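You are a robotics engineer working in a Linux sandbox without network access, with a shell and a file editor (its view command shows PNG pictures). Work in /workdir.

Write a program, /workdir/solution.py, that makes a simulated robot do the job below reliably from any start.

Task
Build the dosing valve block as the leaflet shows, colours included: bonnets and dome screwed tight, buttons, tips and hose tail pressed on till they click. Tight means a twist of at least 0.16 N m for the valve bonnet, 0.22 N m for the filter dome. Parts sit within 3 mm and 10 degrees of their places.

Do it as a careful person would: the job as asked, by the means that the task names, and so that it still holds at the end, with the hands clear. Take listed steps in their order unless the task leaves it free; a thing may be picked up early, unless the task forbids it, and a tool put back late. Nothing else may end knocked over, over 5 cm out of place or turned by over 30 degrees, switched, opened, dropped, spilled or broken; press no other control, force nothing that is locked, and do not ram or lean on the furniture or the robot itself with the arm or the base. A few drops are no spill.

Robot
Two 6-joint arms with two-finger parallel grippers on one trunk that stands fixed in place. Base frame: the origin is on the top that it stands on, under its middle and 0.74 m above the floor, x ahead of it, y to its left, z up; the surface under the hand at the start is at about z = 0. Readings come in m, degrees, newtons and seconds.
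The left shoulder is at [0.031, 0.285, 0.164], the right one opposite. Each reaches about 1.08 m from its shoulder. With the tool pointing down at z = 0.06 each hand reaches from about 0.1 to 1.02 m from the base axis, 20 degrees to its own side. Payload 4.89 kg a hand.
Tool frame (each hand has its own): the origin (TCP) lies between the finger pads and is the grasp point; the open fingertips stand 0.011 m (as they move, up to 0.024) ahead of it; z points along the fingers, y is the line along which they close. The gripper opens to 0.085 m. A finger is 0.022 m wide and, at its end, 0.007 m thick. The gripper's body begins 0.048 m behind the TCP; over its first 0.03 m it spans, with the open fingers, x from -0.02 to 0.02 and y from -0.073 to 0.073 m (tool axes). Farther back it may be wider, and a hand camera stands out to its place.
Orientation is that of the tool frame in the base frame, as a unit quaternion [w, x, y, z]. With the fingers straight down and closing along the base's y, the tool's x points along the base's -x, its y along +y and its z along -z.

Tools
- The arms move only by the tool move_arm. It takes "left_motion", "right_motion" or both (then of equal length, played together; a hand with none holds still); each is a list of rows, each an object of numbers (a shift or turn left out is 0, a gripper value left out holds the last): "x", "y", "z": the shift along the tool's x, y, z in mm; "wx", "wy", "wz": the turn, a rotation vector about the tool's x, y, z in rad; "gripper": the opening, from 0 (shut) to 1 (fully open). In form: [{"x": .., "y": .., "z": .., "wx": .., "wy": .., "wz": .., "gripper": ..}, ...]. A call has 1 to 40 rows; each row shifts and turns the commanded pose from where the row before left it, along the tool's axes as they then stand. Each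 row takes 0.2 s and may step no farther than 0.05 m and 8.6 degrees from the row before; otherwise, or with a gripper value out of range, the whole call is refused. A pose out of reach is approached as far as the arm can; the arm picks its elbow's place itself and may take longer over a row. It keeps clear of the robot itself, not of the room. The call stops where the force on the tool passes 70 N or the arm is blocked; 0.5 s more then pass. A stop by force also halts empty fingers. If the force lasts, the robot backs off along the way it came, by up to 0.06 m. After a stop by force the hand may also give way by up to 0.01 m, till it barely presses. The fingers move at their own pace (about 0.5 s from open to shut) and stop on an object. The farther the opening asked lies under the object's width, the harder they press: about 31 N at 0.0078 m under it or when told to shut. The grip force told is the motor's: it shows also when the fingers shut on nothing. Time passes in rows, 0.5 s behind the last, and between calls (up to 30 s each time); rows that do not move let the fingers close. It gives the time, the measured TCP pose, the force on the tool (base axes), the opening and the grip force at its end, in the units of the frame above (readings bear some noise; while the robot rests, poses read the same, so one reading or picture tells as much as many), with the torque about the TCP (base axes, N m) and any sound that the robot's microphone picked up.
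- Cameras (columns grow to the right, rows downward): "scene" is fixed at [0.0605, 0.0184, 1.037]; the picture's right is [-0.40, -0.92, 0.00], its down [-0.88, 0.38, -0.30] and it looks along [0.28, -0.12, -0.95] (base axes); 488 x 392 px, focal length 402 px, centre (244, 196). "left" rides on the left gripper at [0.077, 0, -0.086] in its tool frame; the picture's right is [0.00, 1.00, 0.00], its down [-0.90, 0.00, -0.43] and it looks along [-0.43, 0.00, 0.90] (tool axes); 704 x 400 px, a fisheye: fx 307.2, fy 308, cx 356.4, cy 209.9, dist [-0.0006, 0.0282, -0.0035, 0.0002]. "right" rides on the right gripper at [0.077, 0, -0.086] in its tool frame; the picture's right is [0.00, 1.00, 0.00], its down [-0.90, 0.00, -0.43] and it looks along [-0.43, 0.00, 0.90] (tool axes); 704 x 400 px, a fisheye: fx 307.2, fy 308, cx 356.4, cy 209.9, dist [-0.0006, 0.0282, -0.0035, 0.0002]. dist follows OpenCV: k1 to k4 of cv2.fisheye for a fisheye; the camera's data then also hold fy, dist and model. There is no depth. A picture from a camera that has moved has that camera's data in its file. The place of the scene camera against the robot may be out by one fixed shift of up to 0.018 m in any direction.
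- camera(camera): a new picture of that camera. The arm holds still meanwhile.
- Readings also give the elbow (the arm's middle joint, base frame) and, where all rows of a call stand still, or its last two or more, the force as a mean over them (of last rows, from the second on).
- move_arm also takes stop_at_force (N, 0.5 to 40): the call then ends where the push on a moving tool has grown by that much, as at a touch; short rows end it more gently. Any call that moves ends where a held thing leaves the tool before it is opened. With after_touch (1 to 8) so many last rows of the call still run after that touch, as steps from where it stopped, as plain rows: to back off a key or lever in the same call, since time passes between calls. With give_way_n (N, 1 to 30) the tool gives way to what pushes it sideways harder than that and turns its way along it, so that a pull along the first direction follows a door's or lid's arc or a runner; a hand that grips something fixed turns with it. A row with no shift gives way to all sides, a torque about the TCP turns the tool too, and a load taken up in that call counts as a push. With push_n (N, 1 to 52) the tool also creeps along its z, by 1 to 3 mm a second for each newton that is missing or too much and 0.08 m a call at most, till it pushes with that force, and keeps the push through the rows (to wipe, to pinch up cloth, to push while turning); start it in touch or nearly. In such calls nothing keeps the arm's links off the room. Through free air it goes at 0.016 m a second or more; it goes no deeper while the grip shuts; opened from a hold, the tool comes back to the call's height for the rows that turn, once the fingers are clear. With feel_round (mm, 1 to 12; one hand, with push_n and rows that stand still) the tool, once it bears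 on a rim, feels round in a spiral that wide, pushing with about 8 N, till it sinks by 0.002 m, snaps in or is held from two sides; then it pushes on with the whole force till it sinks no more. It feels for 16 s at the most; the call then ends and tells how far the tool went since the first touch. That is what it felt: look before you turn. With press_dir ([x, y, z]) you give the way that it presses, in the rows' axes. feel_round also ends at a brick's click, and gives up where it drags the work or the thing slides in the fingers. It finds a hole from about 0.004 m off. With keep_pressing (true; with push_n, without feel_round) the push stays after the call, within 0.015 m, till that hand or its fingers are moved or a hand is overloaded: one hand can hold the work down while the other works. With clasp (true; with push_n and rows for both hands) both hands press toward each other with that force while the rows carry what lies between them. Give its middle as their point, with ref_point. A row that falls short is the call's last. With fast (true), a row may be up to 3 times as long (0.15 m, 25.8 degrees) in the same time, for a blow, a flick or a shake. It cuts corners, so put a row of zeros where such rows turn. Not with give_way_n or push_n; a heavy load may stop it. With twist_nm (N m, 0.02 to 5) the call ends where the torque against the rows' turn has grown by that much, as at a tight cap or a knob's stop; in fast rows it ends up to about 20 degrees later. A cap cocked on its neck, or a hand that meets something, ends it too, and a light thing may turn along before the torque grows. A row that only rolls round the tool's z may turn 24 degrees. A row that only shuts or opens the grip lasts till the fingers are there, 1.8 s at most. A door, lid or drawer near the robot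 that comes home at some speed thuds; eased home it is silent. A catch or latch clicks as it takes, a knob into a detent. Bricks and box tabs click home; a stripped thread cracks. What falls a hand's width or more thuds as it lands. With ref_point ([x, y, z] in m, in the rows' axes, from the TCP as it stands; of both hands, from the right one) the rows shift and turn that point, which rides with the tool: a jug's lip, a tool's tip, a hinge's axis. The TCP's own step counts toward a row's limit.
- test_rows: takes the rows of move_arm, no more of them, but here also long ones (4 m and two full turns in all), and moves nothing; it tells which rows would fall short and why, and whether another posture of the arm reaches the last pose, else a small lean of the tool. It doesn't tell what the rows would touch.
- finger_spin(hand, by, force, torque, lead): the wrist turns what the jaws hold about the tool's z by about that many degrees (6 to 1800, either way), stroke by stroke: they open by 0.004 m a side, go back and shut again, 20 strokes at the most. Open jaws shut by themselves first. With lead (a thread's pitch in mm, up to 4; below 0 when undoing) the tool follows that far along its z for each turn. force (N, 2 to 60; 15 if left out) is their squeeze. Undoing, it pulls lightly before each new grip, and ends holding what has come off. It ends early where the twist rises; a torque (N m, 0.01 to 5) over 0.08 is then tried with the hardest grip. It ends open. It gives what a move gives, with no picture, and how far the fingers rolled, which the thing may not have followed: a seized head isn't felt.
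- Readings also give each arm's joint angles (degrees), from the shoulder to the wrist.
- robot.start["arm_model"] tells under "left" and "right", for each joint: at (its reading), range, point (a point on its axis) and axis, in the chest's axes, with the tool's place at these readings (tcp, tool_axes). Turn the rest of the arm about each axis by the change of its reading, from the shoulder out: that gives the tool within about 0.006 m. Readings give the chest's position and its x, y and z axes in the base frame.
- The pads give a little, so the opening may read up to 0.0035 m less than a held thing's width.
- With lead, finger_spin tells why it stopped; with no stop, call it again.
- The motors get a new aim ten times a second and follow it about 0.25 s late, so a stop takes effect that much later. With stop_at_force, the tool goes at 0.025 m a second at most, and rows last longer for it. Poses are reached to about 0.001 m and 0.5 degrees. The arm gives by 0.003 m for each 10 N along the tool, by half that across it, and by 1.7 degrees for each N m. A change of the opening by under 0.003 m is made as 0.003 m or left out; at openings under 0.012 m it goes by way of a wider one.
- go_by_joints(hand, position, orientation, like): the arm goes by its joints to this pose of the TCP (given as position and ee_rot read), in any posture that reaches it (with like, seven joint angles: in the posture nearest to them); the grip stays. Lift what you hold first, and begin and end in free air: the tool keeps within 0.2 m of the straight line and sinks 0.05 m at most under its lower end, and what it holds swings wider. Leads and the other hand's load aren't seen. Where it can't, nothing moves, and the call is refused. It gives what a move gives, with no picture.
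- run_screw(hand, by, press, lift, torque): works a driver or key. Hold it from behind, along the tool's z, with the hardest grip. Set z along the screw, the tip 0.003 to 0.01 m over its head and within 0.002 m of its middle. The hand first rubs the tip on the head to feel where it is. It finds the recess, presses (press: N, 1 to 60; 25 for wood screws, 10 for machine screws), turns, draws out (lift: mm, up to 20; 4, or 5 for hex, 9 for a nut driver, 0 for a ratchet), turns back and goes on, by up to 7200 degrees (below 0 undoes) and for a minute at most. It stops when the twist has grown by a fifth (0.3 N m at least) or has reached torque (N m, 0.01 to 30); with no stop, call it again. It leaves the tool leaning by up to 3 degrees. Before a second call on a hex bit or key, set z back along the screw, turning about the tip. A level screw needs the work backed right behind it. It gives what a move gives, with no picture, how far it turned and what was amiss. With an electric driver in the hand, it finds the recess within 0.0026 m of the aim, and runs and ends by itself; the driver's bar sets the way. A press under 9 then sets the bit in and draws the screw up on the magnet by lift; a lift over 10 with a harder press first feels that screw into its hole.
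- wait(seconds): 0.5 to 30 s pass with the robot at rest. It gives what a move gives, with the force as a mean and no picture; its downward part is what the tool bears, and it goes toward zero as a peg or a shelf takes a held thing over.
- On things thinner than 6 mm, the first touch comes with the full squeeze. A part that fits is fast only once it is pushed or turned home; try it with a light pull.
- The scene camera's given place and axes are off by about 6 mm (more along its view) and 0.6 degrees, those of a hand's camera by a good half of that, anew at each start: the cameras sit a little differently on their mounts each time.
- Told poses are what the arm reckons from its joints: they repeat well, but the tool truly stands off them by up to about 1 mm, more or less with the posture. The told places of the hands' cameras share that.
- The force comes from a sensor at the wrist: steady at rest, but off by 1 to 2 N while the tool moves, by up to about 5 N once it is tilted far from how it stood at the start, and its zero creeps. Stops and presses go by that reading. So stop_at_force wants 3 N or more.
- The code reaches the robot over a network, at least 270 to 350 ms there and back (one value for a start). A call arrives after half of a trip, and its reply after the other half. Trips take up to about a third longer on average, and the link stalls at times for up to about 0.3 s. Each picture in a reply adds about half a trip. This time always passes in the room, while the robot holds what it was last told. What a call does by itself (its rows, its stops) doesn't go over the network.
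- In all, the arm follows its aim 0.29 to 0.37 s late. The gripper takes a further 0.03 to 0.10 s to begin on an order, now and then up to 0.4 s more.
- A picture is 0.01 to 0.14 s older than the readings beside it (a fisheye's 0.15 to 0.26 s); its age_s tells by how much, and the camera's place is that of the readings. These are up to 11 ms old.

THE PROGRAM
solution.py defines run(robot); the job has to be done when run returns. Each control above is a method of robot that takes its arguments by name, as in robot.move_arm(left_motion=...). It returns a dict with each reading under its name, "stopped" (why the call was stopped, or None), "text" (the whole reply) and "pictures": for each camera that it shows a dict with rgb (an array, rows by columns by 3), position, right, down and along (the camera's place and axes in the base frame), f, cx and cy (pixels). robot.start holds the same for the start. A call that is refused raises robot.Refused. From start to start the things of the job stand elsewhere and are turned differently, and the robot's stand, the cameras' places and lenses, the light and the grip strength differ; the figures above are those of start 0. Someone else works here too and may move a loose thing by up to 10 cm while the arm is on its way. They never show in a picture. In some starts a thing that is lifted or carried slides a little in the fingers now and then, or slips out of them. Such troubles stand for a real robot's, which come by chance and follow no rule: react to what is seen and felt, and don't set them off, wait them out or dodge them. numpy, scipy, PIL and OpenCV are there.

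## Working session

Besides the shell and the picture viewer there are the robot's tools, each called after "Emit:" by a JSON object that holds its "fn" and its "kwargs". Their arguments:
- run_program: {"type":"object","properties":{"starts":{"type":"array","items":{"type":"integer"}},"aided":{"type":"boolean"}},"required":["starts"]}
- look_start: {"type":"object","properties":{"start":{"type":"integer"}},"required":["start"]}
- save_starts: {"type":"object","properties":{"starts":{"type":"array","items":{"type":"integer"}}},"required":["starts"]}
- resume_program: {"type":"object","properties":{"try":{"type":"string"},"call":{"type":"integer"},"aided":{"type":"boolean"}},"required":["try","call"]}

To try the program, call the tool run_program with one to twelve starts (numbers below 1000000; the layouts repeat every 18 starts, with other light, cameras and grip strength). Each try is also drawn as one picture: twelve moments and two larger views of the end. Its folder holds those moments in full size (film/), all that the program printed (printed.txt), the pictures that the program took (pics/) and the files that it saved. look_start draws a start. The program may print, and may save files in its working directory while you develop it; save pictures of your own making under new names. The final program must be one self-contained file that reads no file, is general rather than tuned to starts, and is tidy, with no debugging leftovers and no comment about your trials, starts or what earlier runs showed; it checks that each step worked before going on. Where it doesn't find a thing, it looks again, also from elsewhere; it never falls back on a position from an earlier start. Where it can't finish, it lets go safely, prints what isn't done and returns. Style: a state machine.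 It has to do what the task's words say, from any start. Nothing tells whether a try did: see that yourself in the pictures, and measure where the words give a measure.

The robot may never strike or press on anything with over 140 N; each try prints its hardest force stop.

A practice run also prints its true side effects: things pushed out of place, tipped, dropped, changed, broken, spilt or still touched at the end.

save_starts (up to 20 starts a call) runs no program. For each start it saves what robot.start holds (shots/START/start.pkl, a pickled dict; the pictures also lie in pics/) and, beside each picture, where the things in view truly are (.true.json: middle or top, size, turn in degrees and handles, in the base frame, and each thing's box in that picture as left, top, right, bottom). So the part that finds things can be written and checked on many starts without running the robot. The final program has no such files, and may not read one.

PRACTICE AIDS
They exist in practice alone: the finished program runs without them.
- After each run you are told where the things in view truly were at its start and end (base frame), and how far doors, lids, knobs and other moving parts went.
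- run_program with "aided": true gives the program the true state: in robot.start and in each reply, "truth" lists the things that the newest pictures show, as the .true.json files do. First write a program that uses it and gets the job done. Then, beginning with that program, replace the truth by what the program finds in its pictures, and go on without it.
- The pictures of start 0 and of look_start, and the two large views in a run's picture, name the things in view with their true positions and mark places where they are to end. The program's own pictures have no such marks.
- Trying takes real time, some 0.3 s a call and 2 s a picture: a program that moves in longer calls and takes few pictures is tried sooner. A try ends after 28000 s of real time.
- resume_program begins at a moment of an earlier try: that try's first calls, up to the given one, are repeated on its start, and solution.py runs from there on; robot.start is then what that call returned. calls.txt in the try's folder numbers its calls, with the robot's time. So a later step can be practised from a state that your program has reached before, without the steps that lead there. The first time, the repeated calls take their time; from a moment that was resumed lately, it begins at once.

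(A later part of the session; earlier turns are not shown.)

```bash
cd /workdir && cat src/j_job.py
```

```text
# ---------------------------------------------------------------- the job

# Poses (x, y on the arm's own side, z, tilt) from which an arm sees its half of the table.
SWEEP = [(450, 330, 210, -12), (380, 330, 200, 10), (290, 330, 190, 28),
         (290, 110, 190, 28), (380, 110, 200, 10), (450, 110, 210, -12)]
SWEEP_SHIFTS = [(0, 0, 0), (-20, 70, 10), (0, -70, 20)]
# Poses (x, y, z from the block's origin, heading, tilt) from which a camera is calibrated.
CALIBRATION = [(35, 0, 87, 0, -20), (-10, 0, 77, 0, 0), (-65, 0, 67, 0, 25),
               (-35, 35, 67, -80, 45), (-35, -35, 67, 80, 45)]
PATIENCE = 14           # setbacks in one step


class Job:
    """The state machine. Each state is a method that returns the next one; None ends the job.

    survey > choose > (inspect) > plan > approach > pick > carry > aim > insert > (screw, press) > check > choose ...
    A part that can't be fitted as it lies goes from aim to set_down and is taken anew;
    one that isn't where it was goes to search, and one that can't be taken to shove.
    """

    def __init__(self, robot):
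        self.arms = [Arm(robot, "right"), Arm(robot, "left")]
        self.arm = self.arms[0]     # the one at work; the other is parked
        self.bench = None
        self.done = set()           # of the steps
        self.tries = Counter()      # in this step, by kind
        self.loose = []             # the parts on the bench, but for the one that is worked on
        self.mirages = []           # matches that a closer look didn't bear out
        self.part = self.grasp = self.last_seen = None
        self.fast = False           # whether the part has clicked home or is screwed tight

    def run(self):
        state = self.survey
        while state:
            state = state()

    # ------------------------------------------------------------ what the states share

    @property
    def to_do(self):
        return [step for step in STEPS if step not in self.done]

    @property
    def step(self):
        return self.to_do[0]

    @property
    def fitted(self):
        return [step.thing(self.bench.block, step.home) for step in STEPS if step in self.done]

    @property
    def holding(self):
        return self.grasp is not None and self.grasp.hold.bears_out(self.arm.gap)

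    @property
    def held(self):
        return self.grasp.held.carried_by(self.arm)

    def foot(self, thing):
        """The height of a thing's foot over the block's top."""
        return thing.at(0)[2] - self.bench.block.origin[2]

    def missing(self):
        """How many of each shape are still needed and not known to lie anywhere."""
        return Counter(step.shape for step in self.to_do) - Counter(thing.shape for thing in self.loose)

    def planner(self, *more):
        things = self.loose + self.fitted + [thing for thing in more if thing]
        return Planner(self.bench, self.arms, things, shake=6.0 * self.tries["setback"])

    def finder(self, views, *more):
        screens = [thing for thing in (*self.loose, *self.fitted, *more) if thing.score > LIKELY]
        return Finder(self.bench, views, screens)

    def setback(self, state):
        self.tries["setback"] += 1
        return state if self.tries["setback"] < PATIENCE else self.finish

    def way_to(self, goal, gap, held=None):
        """The stops of a free way to a pose that the arm can follow; None if there is none."""
        for _ in range(4):
            stops = self.planner(self.part).route(self.arm, goal, gap, held)
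            if not stops or self.arm.reaches(*stops):
                return stops
        return None

    def travel(self, goal, gap=FULL_GAP):
        """Takes the empty hand to a pose by a free way; tells whether it got there."""
        stops = self.way_to(goal, max(gap, self.arm.gap))
        return bool(stops) and self.arm.move(*stops, gap=gap)

    def park(self):
        arm = self.arm
        if not arm.parked and not (self.bench and self.travel(arm.rest, arm.gap)):
            arm.move(arm.pose.at_height(max(250, arm.pose.p[2])), arm.rest)

    def use(self, arm):
        if arm is not self.arm:
            self.park()
            self.arm = arm

    def use_arm_near(self, point):
        if self.arm.side * (point[1] + 30) < -150:
            self.use(next(arm for arm in self.arms if arm is not self.arm))

    def look_at(self, thing, directions):
        """Pictures of a thing from about the given directions."""
        views = []
        for direction in directions:
            poses = islice(self.planner(self.part).viewpoints(self.arm, thing, direction), 8)
            if any(self.travel(pose) for pose in poses):
                views.append(self.arm.look())
        return views

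    def sweep(self):
        """Pictures of the whole table, from other places each time."""
        shift, views = SWEEP_SHIFTS[self.tries["sweep"] % len(SWEEP_SHIFTS)], []
        self.tries["sweep"] += 1
        for arm in sorted(self.arms, key=lambda arm: arm is not self.arm):
            self.use(arm)
            for x, y, z, tilt in SWEEP:
                pose = Pose((np.array([x, y, z], float) + shift) * [1, arm.side, 1], 0, tilt)
                if self.travel(pose, 0) if self.bench else arm.move(pose, gap=0):
                    views.append(arm.look())
        return views

    def calibrate(self, arm, block):
        """Calibrates an arm's camera; gives the block as that arm sees it, or None."""
        self.use(arm)
        poses, views = [Pose(block.point(x, y, z), heading, tilt) for x, y, z, heading, tilt in CALIBRATION], []
        arm.move(arm.pose.at_height(max(210, arm.pose.p[2])), poses[0].at_height(210), gap=FULL_GAP)
        for pose in poses:
            arm.move(pose)
            views.append(arm.look())
        block = calibrate(arm.camera, views, block)
        if block:
            balance_white(arm.camera, views, block)
        arm.adopt()
        arm.move(poses[1], poses[1].at_height(210))
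        return block

    def let_go(self):
        self.arm.grip(self.grasp.width + 8)
        self.arm.rise(HOVER + 5)
        self.grasp = None

    # ------------------------------------------------------------ states: finding

    def survey(self):
        """Calibrates both cameras on the block, and maps the bench and the parts."""
        if self.tries["sweep"] == len(SWEEP_SHIFTS):
            return self.finish
        self.arms[1].move(self.arms[1].rest)
        views = self.sweep()
        rough = find_block(views)
        blocks = {arm: rough and self.calibrate(arm, rough) for arm in reversed(self.arms)}
        block, other = (blocks[arm] for arm in self.arms)
        if not (block and other and np.linalg.norm(block.origin - other.origin) < 3.5):
            return self.survey
        for arm in self.arms:
            arm.camera.offset = block.origin - blocks[arm].origin
            arm.adopt()
        for view in views:
            view.update()
        self.bench = Bench(block, find_leaflet([view for view in views if view.eye[0] > 300], block))
        self.bench.find_props(views)
        self.loose = Finder(self.bench, views).survey(self.missing(), [])
        self.tries.clear()
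        return self.choose

    def choose(self):
        """Takes up the part for the next step."""
        if not self.to_do:
            return self.finish
        candidates = [thing for thing in self.loose if thing.shape is self.step.shape]
        if not candidates:
            return self.search
        self.part = max(candidates, key=lambda thing: min(thing.score, SURE) - thing.lean / 500)
        self.loose.remove(self.part)
        return self.plan if self.part.score > SURE and self.part.lean < 1 else self.inspect

    def inspect(self):
        """Looks at the part from close by and from several sides."""
        part = self.part
        self.use_arm_near(part.centre)
        front = self.bench.block.heading + 180
        if 25 < part.lean < 155:
            ends = [sign * level(heading_of(part.axis)) for sign in (1, -1)]
            directions = [UP + 0.3 * level(front), *(UP + 1.1 * end for end in ends)]
        else:
            directions = [UP + 0.8 * level(front + turn) for turn in (-50, 50)]
        finder = self.finder(self.look_at(part, directions))
        self.part = seen = finder.examine(part.shape, part.centre, 30)
        if seen and seen.score > LIKELY and finder.snugness(seen) > 0.25 and not any(map(seen.overlaps, self.fitted)):
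            self.loose = [thing for thing in self.loose if not (thing.overlaps(seen) and thing.score < seen.score)]
            return self.plan
        self.part, self.last_seen = None, part.centre
        self.mirages.append(replace(part, score=0))
        return self.setback(self.choose)

    def search(self):
        """Looks for the missing parts: around where one was last, and then all over."""
        self.part = None
        if self.last_seen is not None:
            area = Thing(AREA, np.append(self.last_seen[:2], self.bench.ground(self.last_seen) + 10), UP)
            self.last_seen = None
            self.use_arm_near(area.centre)
            views = self.look_at(area, [UP + 0.5 * level(heading) for heading in (100, 180, -100)])
            mirages = [thing for thing in self.mirages if thing.shape.paint in GREYS and self.tries["search"]]
            self.tries["search"] += 1
            found = self.finder(views).survey(self.missing(), self.loose + self.fitted + mirages)
            self.loose += [thing for thing in found if thing.score > LIKELY]
            return self.choose
        if self.tries["sweep"] == len(SWEEP_SHIFTS):
            return self.finish
        views, self.loose = self.sweep(), []
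        self.loose = self.finder(views).survey(self.missing(), self.fitted)
        return self.choose

    # ------------------------------------------------------------ states: taking

    def plan(self):
        self.grasp = self.planner().plan(self.part, self.step)
        return self.approach if self.grasp else self.setback(self.shove)

    def shove(self):
        """Pushes a part that the jaws can't get round into the open."""
        for arm, start, end in islice(self.planner().shoves(self.part), 3):
            self.use(arm)
            if self.travel(start.shifted(HOVER * UP), 0) and arm.reaches(start, end):
                if arm.feel(start):
                    arm.feel(end, step=3)
                self.part = replace(self.part, centre=self.part.centre + (arm.p - start.p) * [0.75, 0.75, 0])
                arm.rise(HOVER)
                break
        return self.inspect

    def approach(self):
        """Brings the open jaws over the part, and makes sure that it is still there."""
        grasp, self.grasp = self.grasp, None
        self.use(grasp.arm)
        if not self.travel(grasp.pose.shifted(HOVER * UP), grasp.opening):
            return self.setback(self.plan)
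        self.arm.reaches(grasp.pose, grasp.pose.at_height(180), grasp.goal.at_height(180), grasp.goal)
        if self.arm.bars(grasp.pose) or self.arm.bars(grasp.goal):
            return self.plan
        finder = self.finder([self.arm.look()])
        seen = finder.follow(self.part)
        if seen.score + finder.snugness(seen) < 0.55:
            return self.setback(self.inspect)
        shift, turn = seen.centre - self.part.centre, angle_between(seen.axis, self.part.axis)
        self.part = seen
        if np.linalg.norm(shift) > 3 or turn > 6:
            return self.setback(self.plan)
        self.grasp = replace(grasp, pose=grasp.pose.shifted(shift * [1, 1, 0]))
        return self.pick

    def pick(self):
        """Takes the part; a cap that sits on its thread is undone first."""
        arm, grasp = self.arm, self.grasp
        arm.feel(grasp.pose.shifted(30 * UP), grasp.pose)
        if np.linalg.norm(arm.p - grasp.pose.p) > 1.2:
            arm.feel(grasp.pose, step=1.5)
        if arm.p[2] < grasp.pose.p[2] + 2.5:
            arm.grip(grasp.hold.squeeze)
        if not self.holding:
            self.arm.grip(grasp.opening)
            self.arm.rise(HOVER)
            self.grasp = None
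            return self.setback(self.inspect)
        held = self.part.held_at(arm)
        held.centre[1] = -grasp.hold.beside
        held.axis = unit(held.axis * ([0, 1, 0] if grasp.by_the_ends else [1, 0, 1]))
        if self.step.torque and self.part.overlaps(self.step.thing(self.bench.block, self.step.home)):
            arm.spin(-1800, 2 * self.step.torque)
            arm.grip(0)
        grasp.held, self.part = held, None
        arm.rise(HOVER)
        return self.carry

    def carry(self):
        """Takes the part to over its place, or to over the spot where it is to be set down."""
        grasp, step = self.grasp, self.step
        if not self.holding:
            return self.lost
        goal = grasp.goal.shifted((CLEAR if grasp.staged else CLEAR + step.rim - step.caught) * UP)
        stops = self.way_to(goal, grasp.width, grasp.held)
        arrived = bool(stops) and self.arm.move(*stops, step=30)
        if not self.holding:
            return self.lost
        return self.aim if arrived else self.setback(self.put_aside)

    def lost(self):
        """The part has left the jaws."""
        self.last_seen, self.grasp = self.held.centre, None
        self.arm.rise(20)
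        return self.setback(self.search)

    def put_aside(self):
        """Finds a spot on the mat for a held part that can't be fitted as it is held."""
        grasp, planner = replace(self.grasp, pose=self.arm.pose), self.planner()
        for upright in (True, False):
            if not upright or grasp.rights and grasp.held.shape.name not in TOPPLING:
                for goal, _ in planner.ways_down(grasp, upright):
                    self.grasp = replace(grasp, goal=goal, staged=True)
                    return self.carry
        return self.finish

    def set_down(self):
        arm, grasp = self.arm, self.grasp
        spot = grasp.held.carried_by(grasp.goal)
        tilt = grasp.slant if spot.lean < 45 else grasp.goal.tilt
        axis = Pose(spot.centre, grasp.goal.heading, tilt).R @ grasp.held.axis
        self.part = resting(spot.shape, np.append(spot.centre[:2], self.bench.ground(spot.centre)), axis)
        pose = grasp.pose_for(self.part.centre, grasp.goal.heading, tilt)
        if arm.feel(pose.shifted(5 * UP)):
            arm.feel(pose.shifted(-6 * UP), force=3.5, step=1.5)
        self.let_go()
        return self.inspect

    # ------------------------------------------------------------ states: fitting

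    def aim(self):
        """Sees how the part sits in the jaws, and where the block is from here."""
        arm, grasp = self.arm, self.grasp
        view = arm.look()
        seen = Finder(self.bench, [view]).in_hand(self.held, arm.R)
        if seen.score > DOUBTFUL:
            grasp.held = seen.held_at(arm)
        if grasp.staged:
            return self.set_down
        self.bench.block = self.finder([view], replace(self.held, score=1)).block_now()
        return self.insert if grasp.rights else self.setback(self.put_aside)

    def insert(self):
        """Lowers the part into its place until it bears there."""
        arm, grasp, step = self.arm, self.grasp, self.step

        def at(foot):
            return grasp.pose_for(step.thing(self.bench.block, foot).centre, grasp.goal.heading, grasp.slant)

        def stuck():
            return self.holding and self.foot(self.held) > step.caught + 1

        arm.clicks = 0
        self.tries["insert"] += 1
        if arm.feel(at(step.rim + 12), at(step.rim + 4)):
            arm.feel(at(step.home - 2), step=2.5)
        if stuck():
            arm.feel(at(step.home - 2), force=8, step=1.5)
        if stuck() and step.shape.name not in YIELDING:
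            arm.feel_round()
        if stuck():
            arm.move(at(step.rim + CLEAR), step=10)
            return self.setback(self.aim if self.tries["insert"] % 2 else self.put_aside)
        if self.holding and step.push and not arm.clicks:
            way = self.foot(self.held) - step.home + step.push / 2
            arm.feel(arm.pose.shifted(-way * UP), force=step.push, step=1.2)
        if self.holding and step.clicks and not arm.clicks:
            arm.push(step.push, wiggle=1.5)
        if self.holding and step.torque:
            return self.screw
        self.let_go()
        self.fast = arm.clicks > 0
        if step.shape is GASKET:
            return self.tamp
        return self.press if step.clicks and not self.fast else self.check

    def tamp(self):
        """Levels the gasket with the top of its boss, and pushes it down with a fingertip on either side."""
        arm, step, block = self.arm, self.step, self.bench.block

        def at(height, gap):
            return Pose(block.point(step.x, step.y, height + fingertip(gap)), heading)

        self.part, over, beside = step.thing(block, step.rim), 23, 33.5
        for heading in ((0, -90), (-45, 45), (-90, 0))[self.tries["press"] % 3]:
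            if self.travel(at(step.rim + 20, over), over):
                arm.feel(at(step.rim - 1, over), force=6, step=3)
                arm.move(at(step.rim + 9, beside), gap=beside, step=4)
                down = arm.feel(at(GASKET.height + 1, beside), force=10, step=2.5)
                arm.rise(35)
                if down:
                    break
        self.tries["press"] += 1
        return self.check

    def screw(self):
        """Takes the cap anew, with the hand right over its thread, and turns it until it is tight."""
        arm, step, hold = self.arm, self.step, self.grasp.hold
        height = self.foot(self.held) + hold.height - hold.depth + fingertip(hold.width)
        arm.grip(hold.width + 10)
        arm.feel(Pose(self.bench.block.point(step.x, step.y, height), arm.pose.heading))
        arm.grip(0)
        arm.push(8)
        for _ in range(4):
            arm.spin(1500, step.torque)
            self.fast = "torque asked for" in arm.stopped
            if self.fast:
                break
        self.let_go()
        return self.check

    def press(self):
        """Presses the part home from above with shut fingers."""
        arm, step = self.arm, self.step
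        top = Pose(self.bench.block.point(step.x, step.y, step.home + step.shape.height + fingertip(0)))
        self.part, arm.clicks = step.thing(self.bench.block, step.caught), 0
        self.tries["press"] += 1
        if self.travel(top.shifted(25 * UP), 0):
            arm.feel(top.shifted(-3 * UP), step=2.5)
            arm.push(28 if step.clicks else 12)
            if step.clicks and not arm.clicks and not self.fast:
                arm.push(min(36, 16 + 6 * self.tries["press"]), wiggle=2)
            arm.rise(30)
        self.fast = self.fast or arm.clicks > 0
        return self.check

    def check(self):
        """Looks whether the part sits where it should; if not, it is pressed or fitted anew."""
        step, block = self.step, self.bench.block
        self.part = place = step.thing(block, step.home)
        views = self.look_at(place, [UP + 1.1 * level(block.heading + 180 + 40 * (-1) ** k * (k > 0))
                                     for k in range(1 + 2 * bool(self.tries["check"]))])
        self.tries["check"] += 1
        self.part = self.finder(views, *block.marks).in_place(step)
        seated = self.part and self.foot(self.part) < step.home + 2 and self.part.lean < 6
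        if seated and (self.fast or not step.torque and (not step.clicks or self.tries["press"] > 1)):
            self.done.add(step)
            self.part, self.fast = None, False
            self.tries.clear()
            return self.choose
        if not seated and len(views) < 2:
            return self.setback(self.check)
        if step.shape is GASKET and self.tries["press"] < 3:
            return self.setback(self.tamp)
        if not self.part:
            self.strike_off_lost(views)
            self.last_seen = place.centre
            return self.setback(self.search)
        return self.setback(self.press if step.push and self.tries["press"] < 3 else self.plan)

    def strike_off_lost(self, views):
        """Takes back the steps whose parts have come out together with the missing one."""
        for step in [step for step in STEPS[::-1] if step in self.done and step.place == self.step.place]:
            self.done.remove(step)
            if self.finder(views, *self.bench.block.marks).in_place(step):
                self.done.add(step)
                break

    def finish(self):
        """Lets go of what is held, parks the arms and tells what isn't done."""
        if self.holding:
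            self.arm.feel(self.arm.pose.at_height(self.bench.table))
            self.let_go()
        self.park()
        if self.to_do:
            print("Not done:", ", ".join(map(str, self.to_do)))


def run(robot):
    Job(robot).run()
```

```bash
cd /workdir && cat src/e_parts.py src/g_finding.py src/h_steps.py
```

```text
def stem(paint):
    return Shape("stem", paint, [
        (0, 0, paint), (2.8, 0, paint), (3.9, 1.6, paint), (3.9, 17, paint), (7, 24, paint), (9.8, 24, paint),
        (9.8, 29, paint), (3.9, 29, paint), (3.9, 70.3, paint), (2.8, 72, paint), (0, 72, None)])


def button(paint):
    return Shape("button", paint, [
        (0, 8, None), (4.5, 8, ""), (4.5, 0, paint), (12.9, 0, paint), (12.9, 11, paint), (9.6, 14.6, paint),
        (0, 15, None)])


def nozzle(paint):
    return Shape("nozzle", paint, [
        (0, 0, paint), (5.8, 0, paint), (7, 2, paint), (7, 17, paint), (10.9, 17, paint), (10.9, 35, paint),
        (3.7, 35, "dark"), (3.7, 25, None), (0, 25, None)])


def tip(paint):
    return Shape("tip", paint, [
        (0, 0, paint), (2.4, 0, paint), (3.3, 1.6, paint), (3.3, 10.2, paint), (6.7, 10.2, paint),
        (6.7, 21.8, paint), (3.6, 21.8, paint), (2.7, 30, paint), (0, 30, None)], par=0.5)


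GASKET = Shape("gasket", "orange", [
    (16.2, 2.5, "orange"), (16.2, 0, "orange"), (21.3, 0, "orange"), (21.3, 5, "orange"),
    (16.2, 5, "orange"), (16.2, 2.5, None)])
SEAT = Shape("seat", "green", [
    (0, 6.5, None), (4.2, 6.5, ""), (4.2, 0, "green"), (10, 0, "green"), (10.9, 1.5, "green"), (10.9, 14, "green"),
    (4.2, 14, ""), (4.2, 7.5, None), (0, 7.5, None)])
FILTER = Shape("filter", "teal", [
    (0, 0, "teal"), (8.7, 0, "teal"), (10, 1.5, "teal"), (10, 6, "grey"), (10, 36, "teal"), (10, 41, "teal"),
    (9.3, 42, "teal"), (0, 42, None)])
SPRING = Shape("spring", "steel", [(0, 0, "steel"), (7.1, 0, "steel"), (7.1, 20, "steel"), (0, 20, None)], par=0.4)
DOME = Shape("dome", "black", [
    (0, 0, ""), (21, 0, "black"), (21, 8, ""), (19.3, 11, ""), (19.3, 56, ""), (0, 56, None)], par=0.55)
BONNET = Shape("bonnet", "white", [
    (0, 40, None), (16, 40, ""), (16, 0, "white"), (19.7, 0, "white"), (19.7, 48.5, ""), (18.7, 52, "white"),
    (4.2, 52, "dark"), (4.2, 44, None), (0, 44, None)])
TAIL = Shape("hose tail", "brass", [
    (0, 0, "brass"), (4.5, 0, "brass"), (5.5, 2, "brass"), (5.5, 11, "brass"), (9.7, 11, "brass"),
    (9.7, 21, "brass"), (5.8, 21, "brass"), (5.8, 40, "brass"), (5.1, 42, "brass"), (0, 42, None)], par=0.5)
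AREA = Shape("area", None, [(0, 0, None), (110, 0, None), (110, 2, None), (0, 2, None)])   # of the table, to be looked at
STEMS = {paint: stem(paint) for paint in ("blue", "red")}
BUTTONS = {paint: button(paint) for paint in ("blue", "red")}
NOZZLES = {paint: nozzle(paint) for paint in ("white", "black")}
TIPS = {paint: tip(paint) for paint in ("yellow", "purple")}
SHAPES = [GASKET, SEAT, FILTER, SPRING, DOME, BONNET, TAIL,
          *STEMS.values(), *BUTTONS.values(), *NOZZLES.values(), *TIPS.values()]


# ---------------------------------------------------------------- finding the parts

SURE, LIKELY, DOUBTFUL = 0.8, 0.5, 0.3      # scores of a match
LYING = {"stem": (98, 70), "nozzle": (90, 78), "hose tail": (90, 104), "gasket": ()}
RAISED = {"gasket": (0, 7), "hose tail": (0, 2), "tip": (0, 2)}       # by their stands
REVERSIBLE = ("spring", "gasket")


def resting(shape, point, axis):
    """The shape with this axis, lying or standing on the given point."""
    r, z = shape.corners.T
    drop = (r * np.hypot(axis[0], axis[1]) - (z - shape.height / 2) * axis[2]).max()
    return Thing(shape, point + drop * UP, axis)


def axes_at(leans, apart):
    return [about_z(heading) @ about_y(lean)[:, 2] for lean in leans for heading in range(0, 360, apart)]


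def lying_axes(shape):
    """The ways in which a shape can lie: on its head, level, or with one end of it on the ground."""
    return [-UP, *axes_at(LYING.get(shape.name, (90,)), 15)]


def disc(radius, step):
    points = lattice(*[np.arange(-radius, radius + 0.1, step)] * 2, [0], 0)[:, :3]
    return points[np.linalg.norm(points, axis=1) <= radius]


class Finder:
    """Finds parts in a set of pictures, in which the given solids may hide them."""

    def __init__(self, bench, views, screens=()):
        self.bench, self.views, self.screens = bench, views, screens

    def shown(self, view, points):
        shown = view.sees(points) & self.bench.in_sight(view.eye, points)
        if self.screens and shown.any():
            rays = unit(view.eye - points)
            for screen in self.screens:
                ahead = ((screen.centre - points) * rays).sum(axis=1, keepdims=True)
                near = np.linalg.norm(points + np.maximum(ahead, 0) * rays - screen.centre, axis=1) < screen.shape.reach
                along = np.maximum(ahead[near] + screen.shape.reach * np.linspace(-1, 1, 25), 1.5)
                walk = points[near, None] + along[..., None] * rays[near, None]
                shown[near] &= screen.distance(walk).min(axis=1) > -0.2
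        return shown

    def around(self, point):
        """A finder with the three pictures that show a point best."""
        points = point + np.vstack([12 * np.eye(3), -12 * np.eye(3)[:2]])
        views = [view for view in self.views if (view.sees(points) & self.bench.in_sight(view.eye, points)).mean() > 0.6]
        return Finder(self.bench, sorted(views, key=lambda view: np.linalg.norm(view.eye - point))[:3], self.screens)

    def rate(self, thing, shifts):
        """How well the pictures bear out a thing's outline and paints, for each shifted copy of it."""
        total, weights = np.zeros(len(shifts)), 0.0
        for view in self.views:
            edges, tangents, faces, paints = thing.seen_from(view.eye)
            on_edge, on_face = np.split(self.shown(view, np.vstack([edges, faces])), [len(edges)])
            if on_edge.sum() < 8 or not on_face.any():
                continue
            thin = max(1, on_edge.sum() // 45) if len(shifts) > 1 else 1
            outline = view.support(edges[on_edge][::thin], tangents[on_edge][::thin], shifts)
            pixels, paints = view.project(faces[on_face][::thin] + shifts[:, None]), paints[on_face][::thin]
            colour = sum(view.read(paint, pixels[:, paints == paint]).sum(axis=1) for paint in set(paints)) / len(paints)
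            total += on_edge.mean() * outline * ramp(colour, 0.25, 0.9)
            weights += on_edge.mean()
        return total / max(weights, 0.5 * len(self.views), 0.5) / thing.shape.par

    def slid(self, thing, shifts):
        """The thing, shifted by the best of the given shifts."""
        scores = self.rate(thing, shifts)
        return replace(thing, centre=thing.centre + shifts[scores.argmax()], score=float(scores.max()))

    def edges_of(self, thing, reach):
        """For each piece of a thing's outline in each picture: where it is, and what View.find_edges tells."""
        pieces = [(np.zeros((0, 3)), np.zeros(0), np.zeros(0, bool), np.zeros((0, 3)))]
        for view in self.views:
            edges, tangents, _, _ = thing.seen_from(view.eye)
            seen = self.shown(view, edges)
            if seen.any():
                pieces.append((edges[seen], *view.find_edges(edges[seen], tangents[seen], reach)))
        return [np.concatenate(column) for column in zip(*pieces)]

    def snugness(self, thing):
        """The share of a thing's outline that lies right on an edge of the pictures."""
        _, offsets, found, _ = self.edges_of(thing, 2)
        return (found * np.exp(-(offsets / 0.7) ** 2)).sum() / (len(found) + 5)

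    def refine(self, thing, spread, axes=np.eye(3)):
        """Moves a thing onto the pictures' edges; spread says how far it may shift along and turn about the axes."""
        strayed = np.zeros(6)
        for reach in (4, 3, 2, 2):
            points, offsets, found, slopes = self.edges_of(thing, reach)
            slopes = np.hstack([slopes @ axes, np.radians(np.cross(points - thing.centre, slopes)) @ axes])
            # The errors along an outline hang together, so a picture counts as a few readings only.
            trust = min(1, np.sqrt((20 * len(self.views) + 1) / (found.sum() + 1)))
            step = robust_step(slopes[found], offsets[found], max(0.5, reach / 4), trust * np.array(spread), strayed)
            strayed += step
            thing = replace(thing, centre=thing.centre + axes @ step[:3], axis=rotation(axes @ step[3:]) @ thing.axis)
        return self.slid(thing, np.zeros((1, 3)))

    def settle(self, thing):
        """Refines a guess; a thing stands straight unless leaning fits it clearly better."""
        free = self.refine(thing, [6, 6, 2, 10, 10, 10])
        if abs(free.axis[2]) < 0.98:
            return free
        straight = self.refine(replace(free, axis=np.sign(free.axis[2]) * UP), [6, 6, 1, 0.01, 0.01, 0.01])
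        return free if free.score > straight.score + 0.06 else straight

    def search(self, shape, point, axes, radius, tries=3):
        """The best match of a shape near a point, resting with one of the given axes; None if there is none."""
        finder = self.around(point)
        if not finder.views:
            return None
        shifts = disc(radius, np.linalg.norm(finder.views[0].eye - point) / 125)
        grounds = self.bench.ground(point + shifts)
        guesses = [finder.slid(resting(shape, np.append(point[:2], ground + raised), axis), shifts[grounds == ground])
                   for ground, axis in product(set(grounds), axes)
                   for raised in (RAISED.get(shape.name, (0,)) if axis[2] > 0.9 else (0,))]
        guesses = sorted(guesses, key=lambda guess: -guess.score)[:tries]
        return max((finder.settle(guess) for guess in guesses if guess.score > 0.25),
                   key=lambda match: match.score, default=None)

    def tidied(self, thing):
        """The thing, no lower than the ground lets it be, and right side up if that is all the same."""
        if thing.shape.name in REVERSIBLE and thing.lean > 90:
            thing = thing.flipped()
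        lowest = resting(thing.shape, np.append(thing.centre[:2], self.bench.ground(thing.centre)), thing.axis).centre
        return replace(thing, centre=lowest) if 0 < lowest[2] - thing.centre[2] < 3 else thing

    def examine(self, shape, point, radius):
        """The best match of a shape that rests near a point in any way, with its two ends told apart."""
        match = self.search(shape, point, [UP, *lying_axes(shape), *axes_at((35, 72), 20)], radius, tries=6)
        if match and shape.name not in REVERSIBLE:
            other = self.settle(self.slid(match.flipped(), np.outer(np.arange(-4, 4.1, 0.5), match.axis)))
            match = max(match, other, key=lambda thing: self.snugness(thing) + 0.5 * thing.score - 0.25 * (thing.lean > 130))
        return match and self.tidied(match)

    def follow(self, thing):
        """Where a resting thing is now, if it has moved by a few millimetres at most."""
        spread = [2, 2, 0.3, 0.01, 0.01, 0.01 if thing.lean < 1 else 5]
        return max((self.refine(start, spread) for start in (thing, self.slid(thing, disc(6, 0.8)))),
                   key=lambda match: match.score - 0.03 * np.linalg.norm(match.centre - thing.centre))

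    def in_hand(self, thing, tool_R):
        """Where a held thing sits between the pads: about as it was taken, or where it has slid to."""
        swing = 0.01 if thing.shape is SPRING else 6        # its coils would pass for the ends of a leaning spring
        kept = self.refine(thing, [1, 0.3, 0.5, 0.5, swing / 6, 0.5], tool_R)
        shifts = np.outer(np.arange(-9, 9.1, 0.7), tool_R[:, 0])
        turned = [replace(thing, axis=rotation(k * swing * tool_R[:, 1]) @ thing.axis) for k in range(-4, 5)]
        start = max((self.slid(guess, shifts) for guess in turned), key=lambda guess: guess.score)
        slid = self.refine(start, [2, 0.3, 2, 0.5, swing, 0.5], tool_R)
        return slid if self.snugness(slid) > self.snugness(kept) + 0.15 else kept

    def in_place(self, step):
        """The part of a step as it sits in or over its place; None if it isn't there."""
        rises = np.arange(-2, step.rim - step.home + 2, 0.5)
        seen = self.slid(step.thing(self.bench.block, step.home), np.outer(rises, UP))
        seen = self.refine(seen, [0.3, 0.6, 3, 3, 3, 0.01])
        return seen if seen.score > DOUBTFUL else None

    def block_now(self):
        """The block as the pictures show it, if they bear that out; else as it was known."""
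        block = self.bench.block
        marks = self.refine(Landmarks(LANDMARKS[0][0], block.origin, block.R[:, 0]), [1, 1, 0.01, 0.01, 0.01, 0.2])
        return marks.block if self.snugness(marks) > 0.4 else block

    def survey(self, wanted, known):
        """Finds as many of each shape as wanted, keeping off the things already known."""
        plan = Plan(self.views, lambda points: self.bench.ground(points) + 11, self.bench.in_sight)
        free, clutter = self.bench.open_ground(plan.points), plan.clutter()
        matches = []
        for upright, shape in product((True, False), sorted(wanted, key=lambda shape: shape.paint in GREYS)):
            likely = cv2.GaussianBlur(plan.paint(shape.paint), (0, 0), shape.radius / 2 / plan.STEP)
            if shape.paint in GREYS:
                likely = clutter * (0.7 + likely) * (upright | (self.bench.stands.away > 6))
                for thing in known + [match for match in matches if match.score > SURE]:
                    likely *= thing.distance(plan.points) > 8
            radius = max(14, (0.7 if shape.paint in GREYS else 0.4) * shape.height)
            for spot in plan.peaks(likely * free, 0.06, 0.7 * shape.radius + 10, 50 if upright else 20):
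                sure = [match for match in matches if match.score > SURE]
                if not upright and sum(match.shape is shape for match in sure) >= wanted[shape]:
                    break
                if any(thing.distance(spot) < (8 if thing.shape is shape else 0) for thing in known + sure):
                    continue
                match = self.search(shape, spot, [UP] if upright else lying_axes(shape), radius)
                if match and self.bench.open_ground(match.centre) and not any(map(match.overlaps, known)):
                    matches = [other for other in matches if not match.beats(other)]
                    matches += [] if any(other.beats(match) for other in matches) else [match]
        found = []
        for match in sorted(matches, key=self.promise, reverse=True):
            if (match.score > DOUBTFUL and not any(map(match.overlaps, found))
                    and sum(thing.shape is match.shape for thing in found) < wanted[match.shape]):
                found.append(match)
        return [self.tidied(match) for match in found]

    def promise(self, match):
        """A match's score, less for what is rare: a part on its head, or on the block."""
        on_block = self.bench.ground(match.centre) > self.bench.table + MAT_HEIGHT + 1
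        return match.score * (1 - match.lean / 500) * (0.6 if on_block else 1)


# ---------------------------------------------------------------- the leaflet's steps

@dataclass(frozen=True)
class Step:
    """Where a part goes on the block. The heights are those of its foot over the block's top."""
    shape: Shape
    x: float
    y: float
    rim: float          # where it meets what it goes into or over
    caught: float       # from where on it can be let go
    home: float         # where it ends
    push: float = 0.0       # N, with which it is pushed there
    clicks: bool = False
    torque: float = 0.0     # N m, for a part that is screwed on

    def __str__(self):
        colour = f"{self.shape.paint} " if self.shape.name in ("stem", "button", "nozzle", "tip") else ""
        column = {LEFT: "left", MIDDLE: "middle", RIGHT: "right"}[self.y]
        return f"{colour}{self.shape.name} ({column})"

    @property
    def place(self):
        return self.x, self.y

    def thing(self, block, foot):
        return Thing(self.shape, block.point(self.x, self.y, foot + self.shape.height / 2), UP, 1.0)


VALVES = {MIDDLE: ("blue", "white", "yellow"), RIGHT: ("red", "black", "purple")}
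STEPS = [
    Step(GASKET, 0, LEFT, 18, 18.5, 0),
    *(Step(SEAT, 0, y, 16, 12.5, 10, push=6) for y in VALVES),
    Step(FILTER, 0, LEFT, 18, 13, 10, push=6),
    *(Step(STEMS[paints[0]], 0, y, 24, 8, 0, push=5) for y, paints in VALVES.items()),
    *(Step(SPRING, 0, y, 72, 45, 29) for y in VALVES),
    Step(DOME, 0, LEFT, 52, 13, 5.5, torque=0.3),
    *(Step(BONNET, 0, y, 72, 10, 2, torque=0.22) for y in VALVES),
    *(Step(BUTTONS[paints[0]], 0, y, 72, 68.5, 63.5, push=14, clicks=True) for y, paints in VALVES.items()),
    *(Step(NOZZLES[paints[1]], FRONT, y, 0, -8, -17, push=8) for y, paints in VALVES.items()),
    Step(TAIL, FRONT, LEFT, 0, -4, -9, push=16, clicks=True),
    *(Step(TIPS[paints[2]], FRONT, y, 18, 15, 8.5, push=15, clicks=True) for y, paints in VALVES.items())]


@dataclass(frozen=True)
class Hold:
    """How the jaws take a shape. The heights are counted along its axis."""
    width: float        # what they close on
    low: float          # the stretch that has this width
    high: float
    height: float       # the point that they aim at
    depth: float        # how far the fingertips reach past it
    squeeze: float = 0.0    # the opening asked
    beside: float = 0.0     # how far off the axis they close

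    def bears_out(self, gap):
        """Whether the shut jaws read as they do on the part."""
        return max(self.squeeze + 1.2, self.width - 4) < gap < self.width + 2


HOLDS = {"gasket": Hold(9.4, 0, 5, 2.5, 0.9, squeeze=6, beside=16.7),
         "seat": Hold(21.8, 1.5, 14, 11, 3, squeeze=16.5),
         "filter": Hold(20, 0, 42, 31, 6),
         "stem": Hold(7.8, 29, 70, 54, 7),
         "spring": Hold(14.2, 0, 20, 13, 5),
         "dome": Hold(38.6, 11, 56, 38, 7),
         "bonnet": Hold(39.4, 0, 50, 38, 7),
         "button": Hold(25.8, 0, 11, 8, 4),
         "nozzle": Hold(21.8, 17, 35, 27, 5),
         "hose tail": Hold(11.6, 21, 41, 32, 7),
         "tip": Hold(13.4, 10, 22, 16.3, 3.5)}
YIELDING = ("spring", "gasket")     # can't be rubbed round a rim
TOPPLING = ("stem", "hose tail", "tip")     # can't be stood on the mat
```

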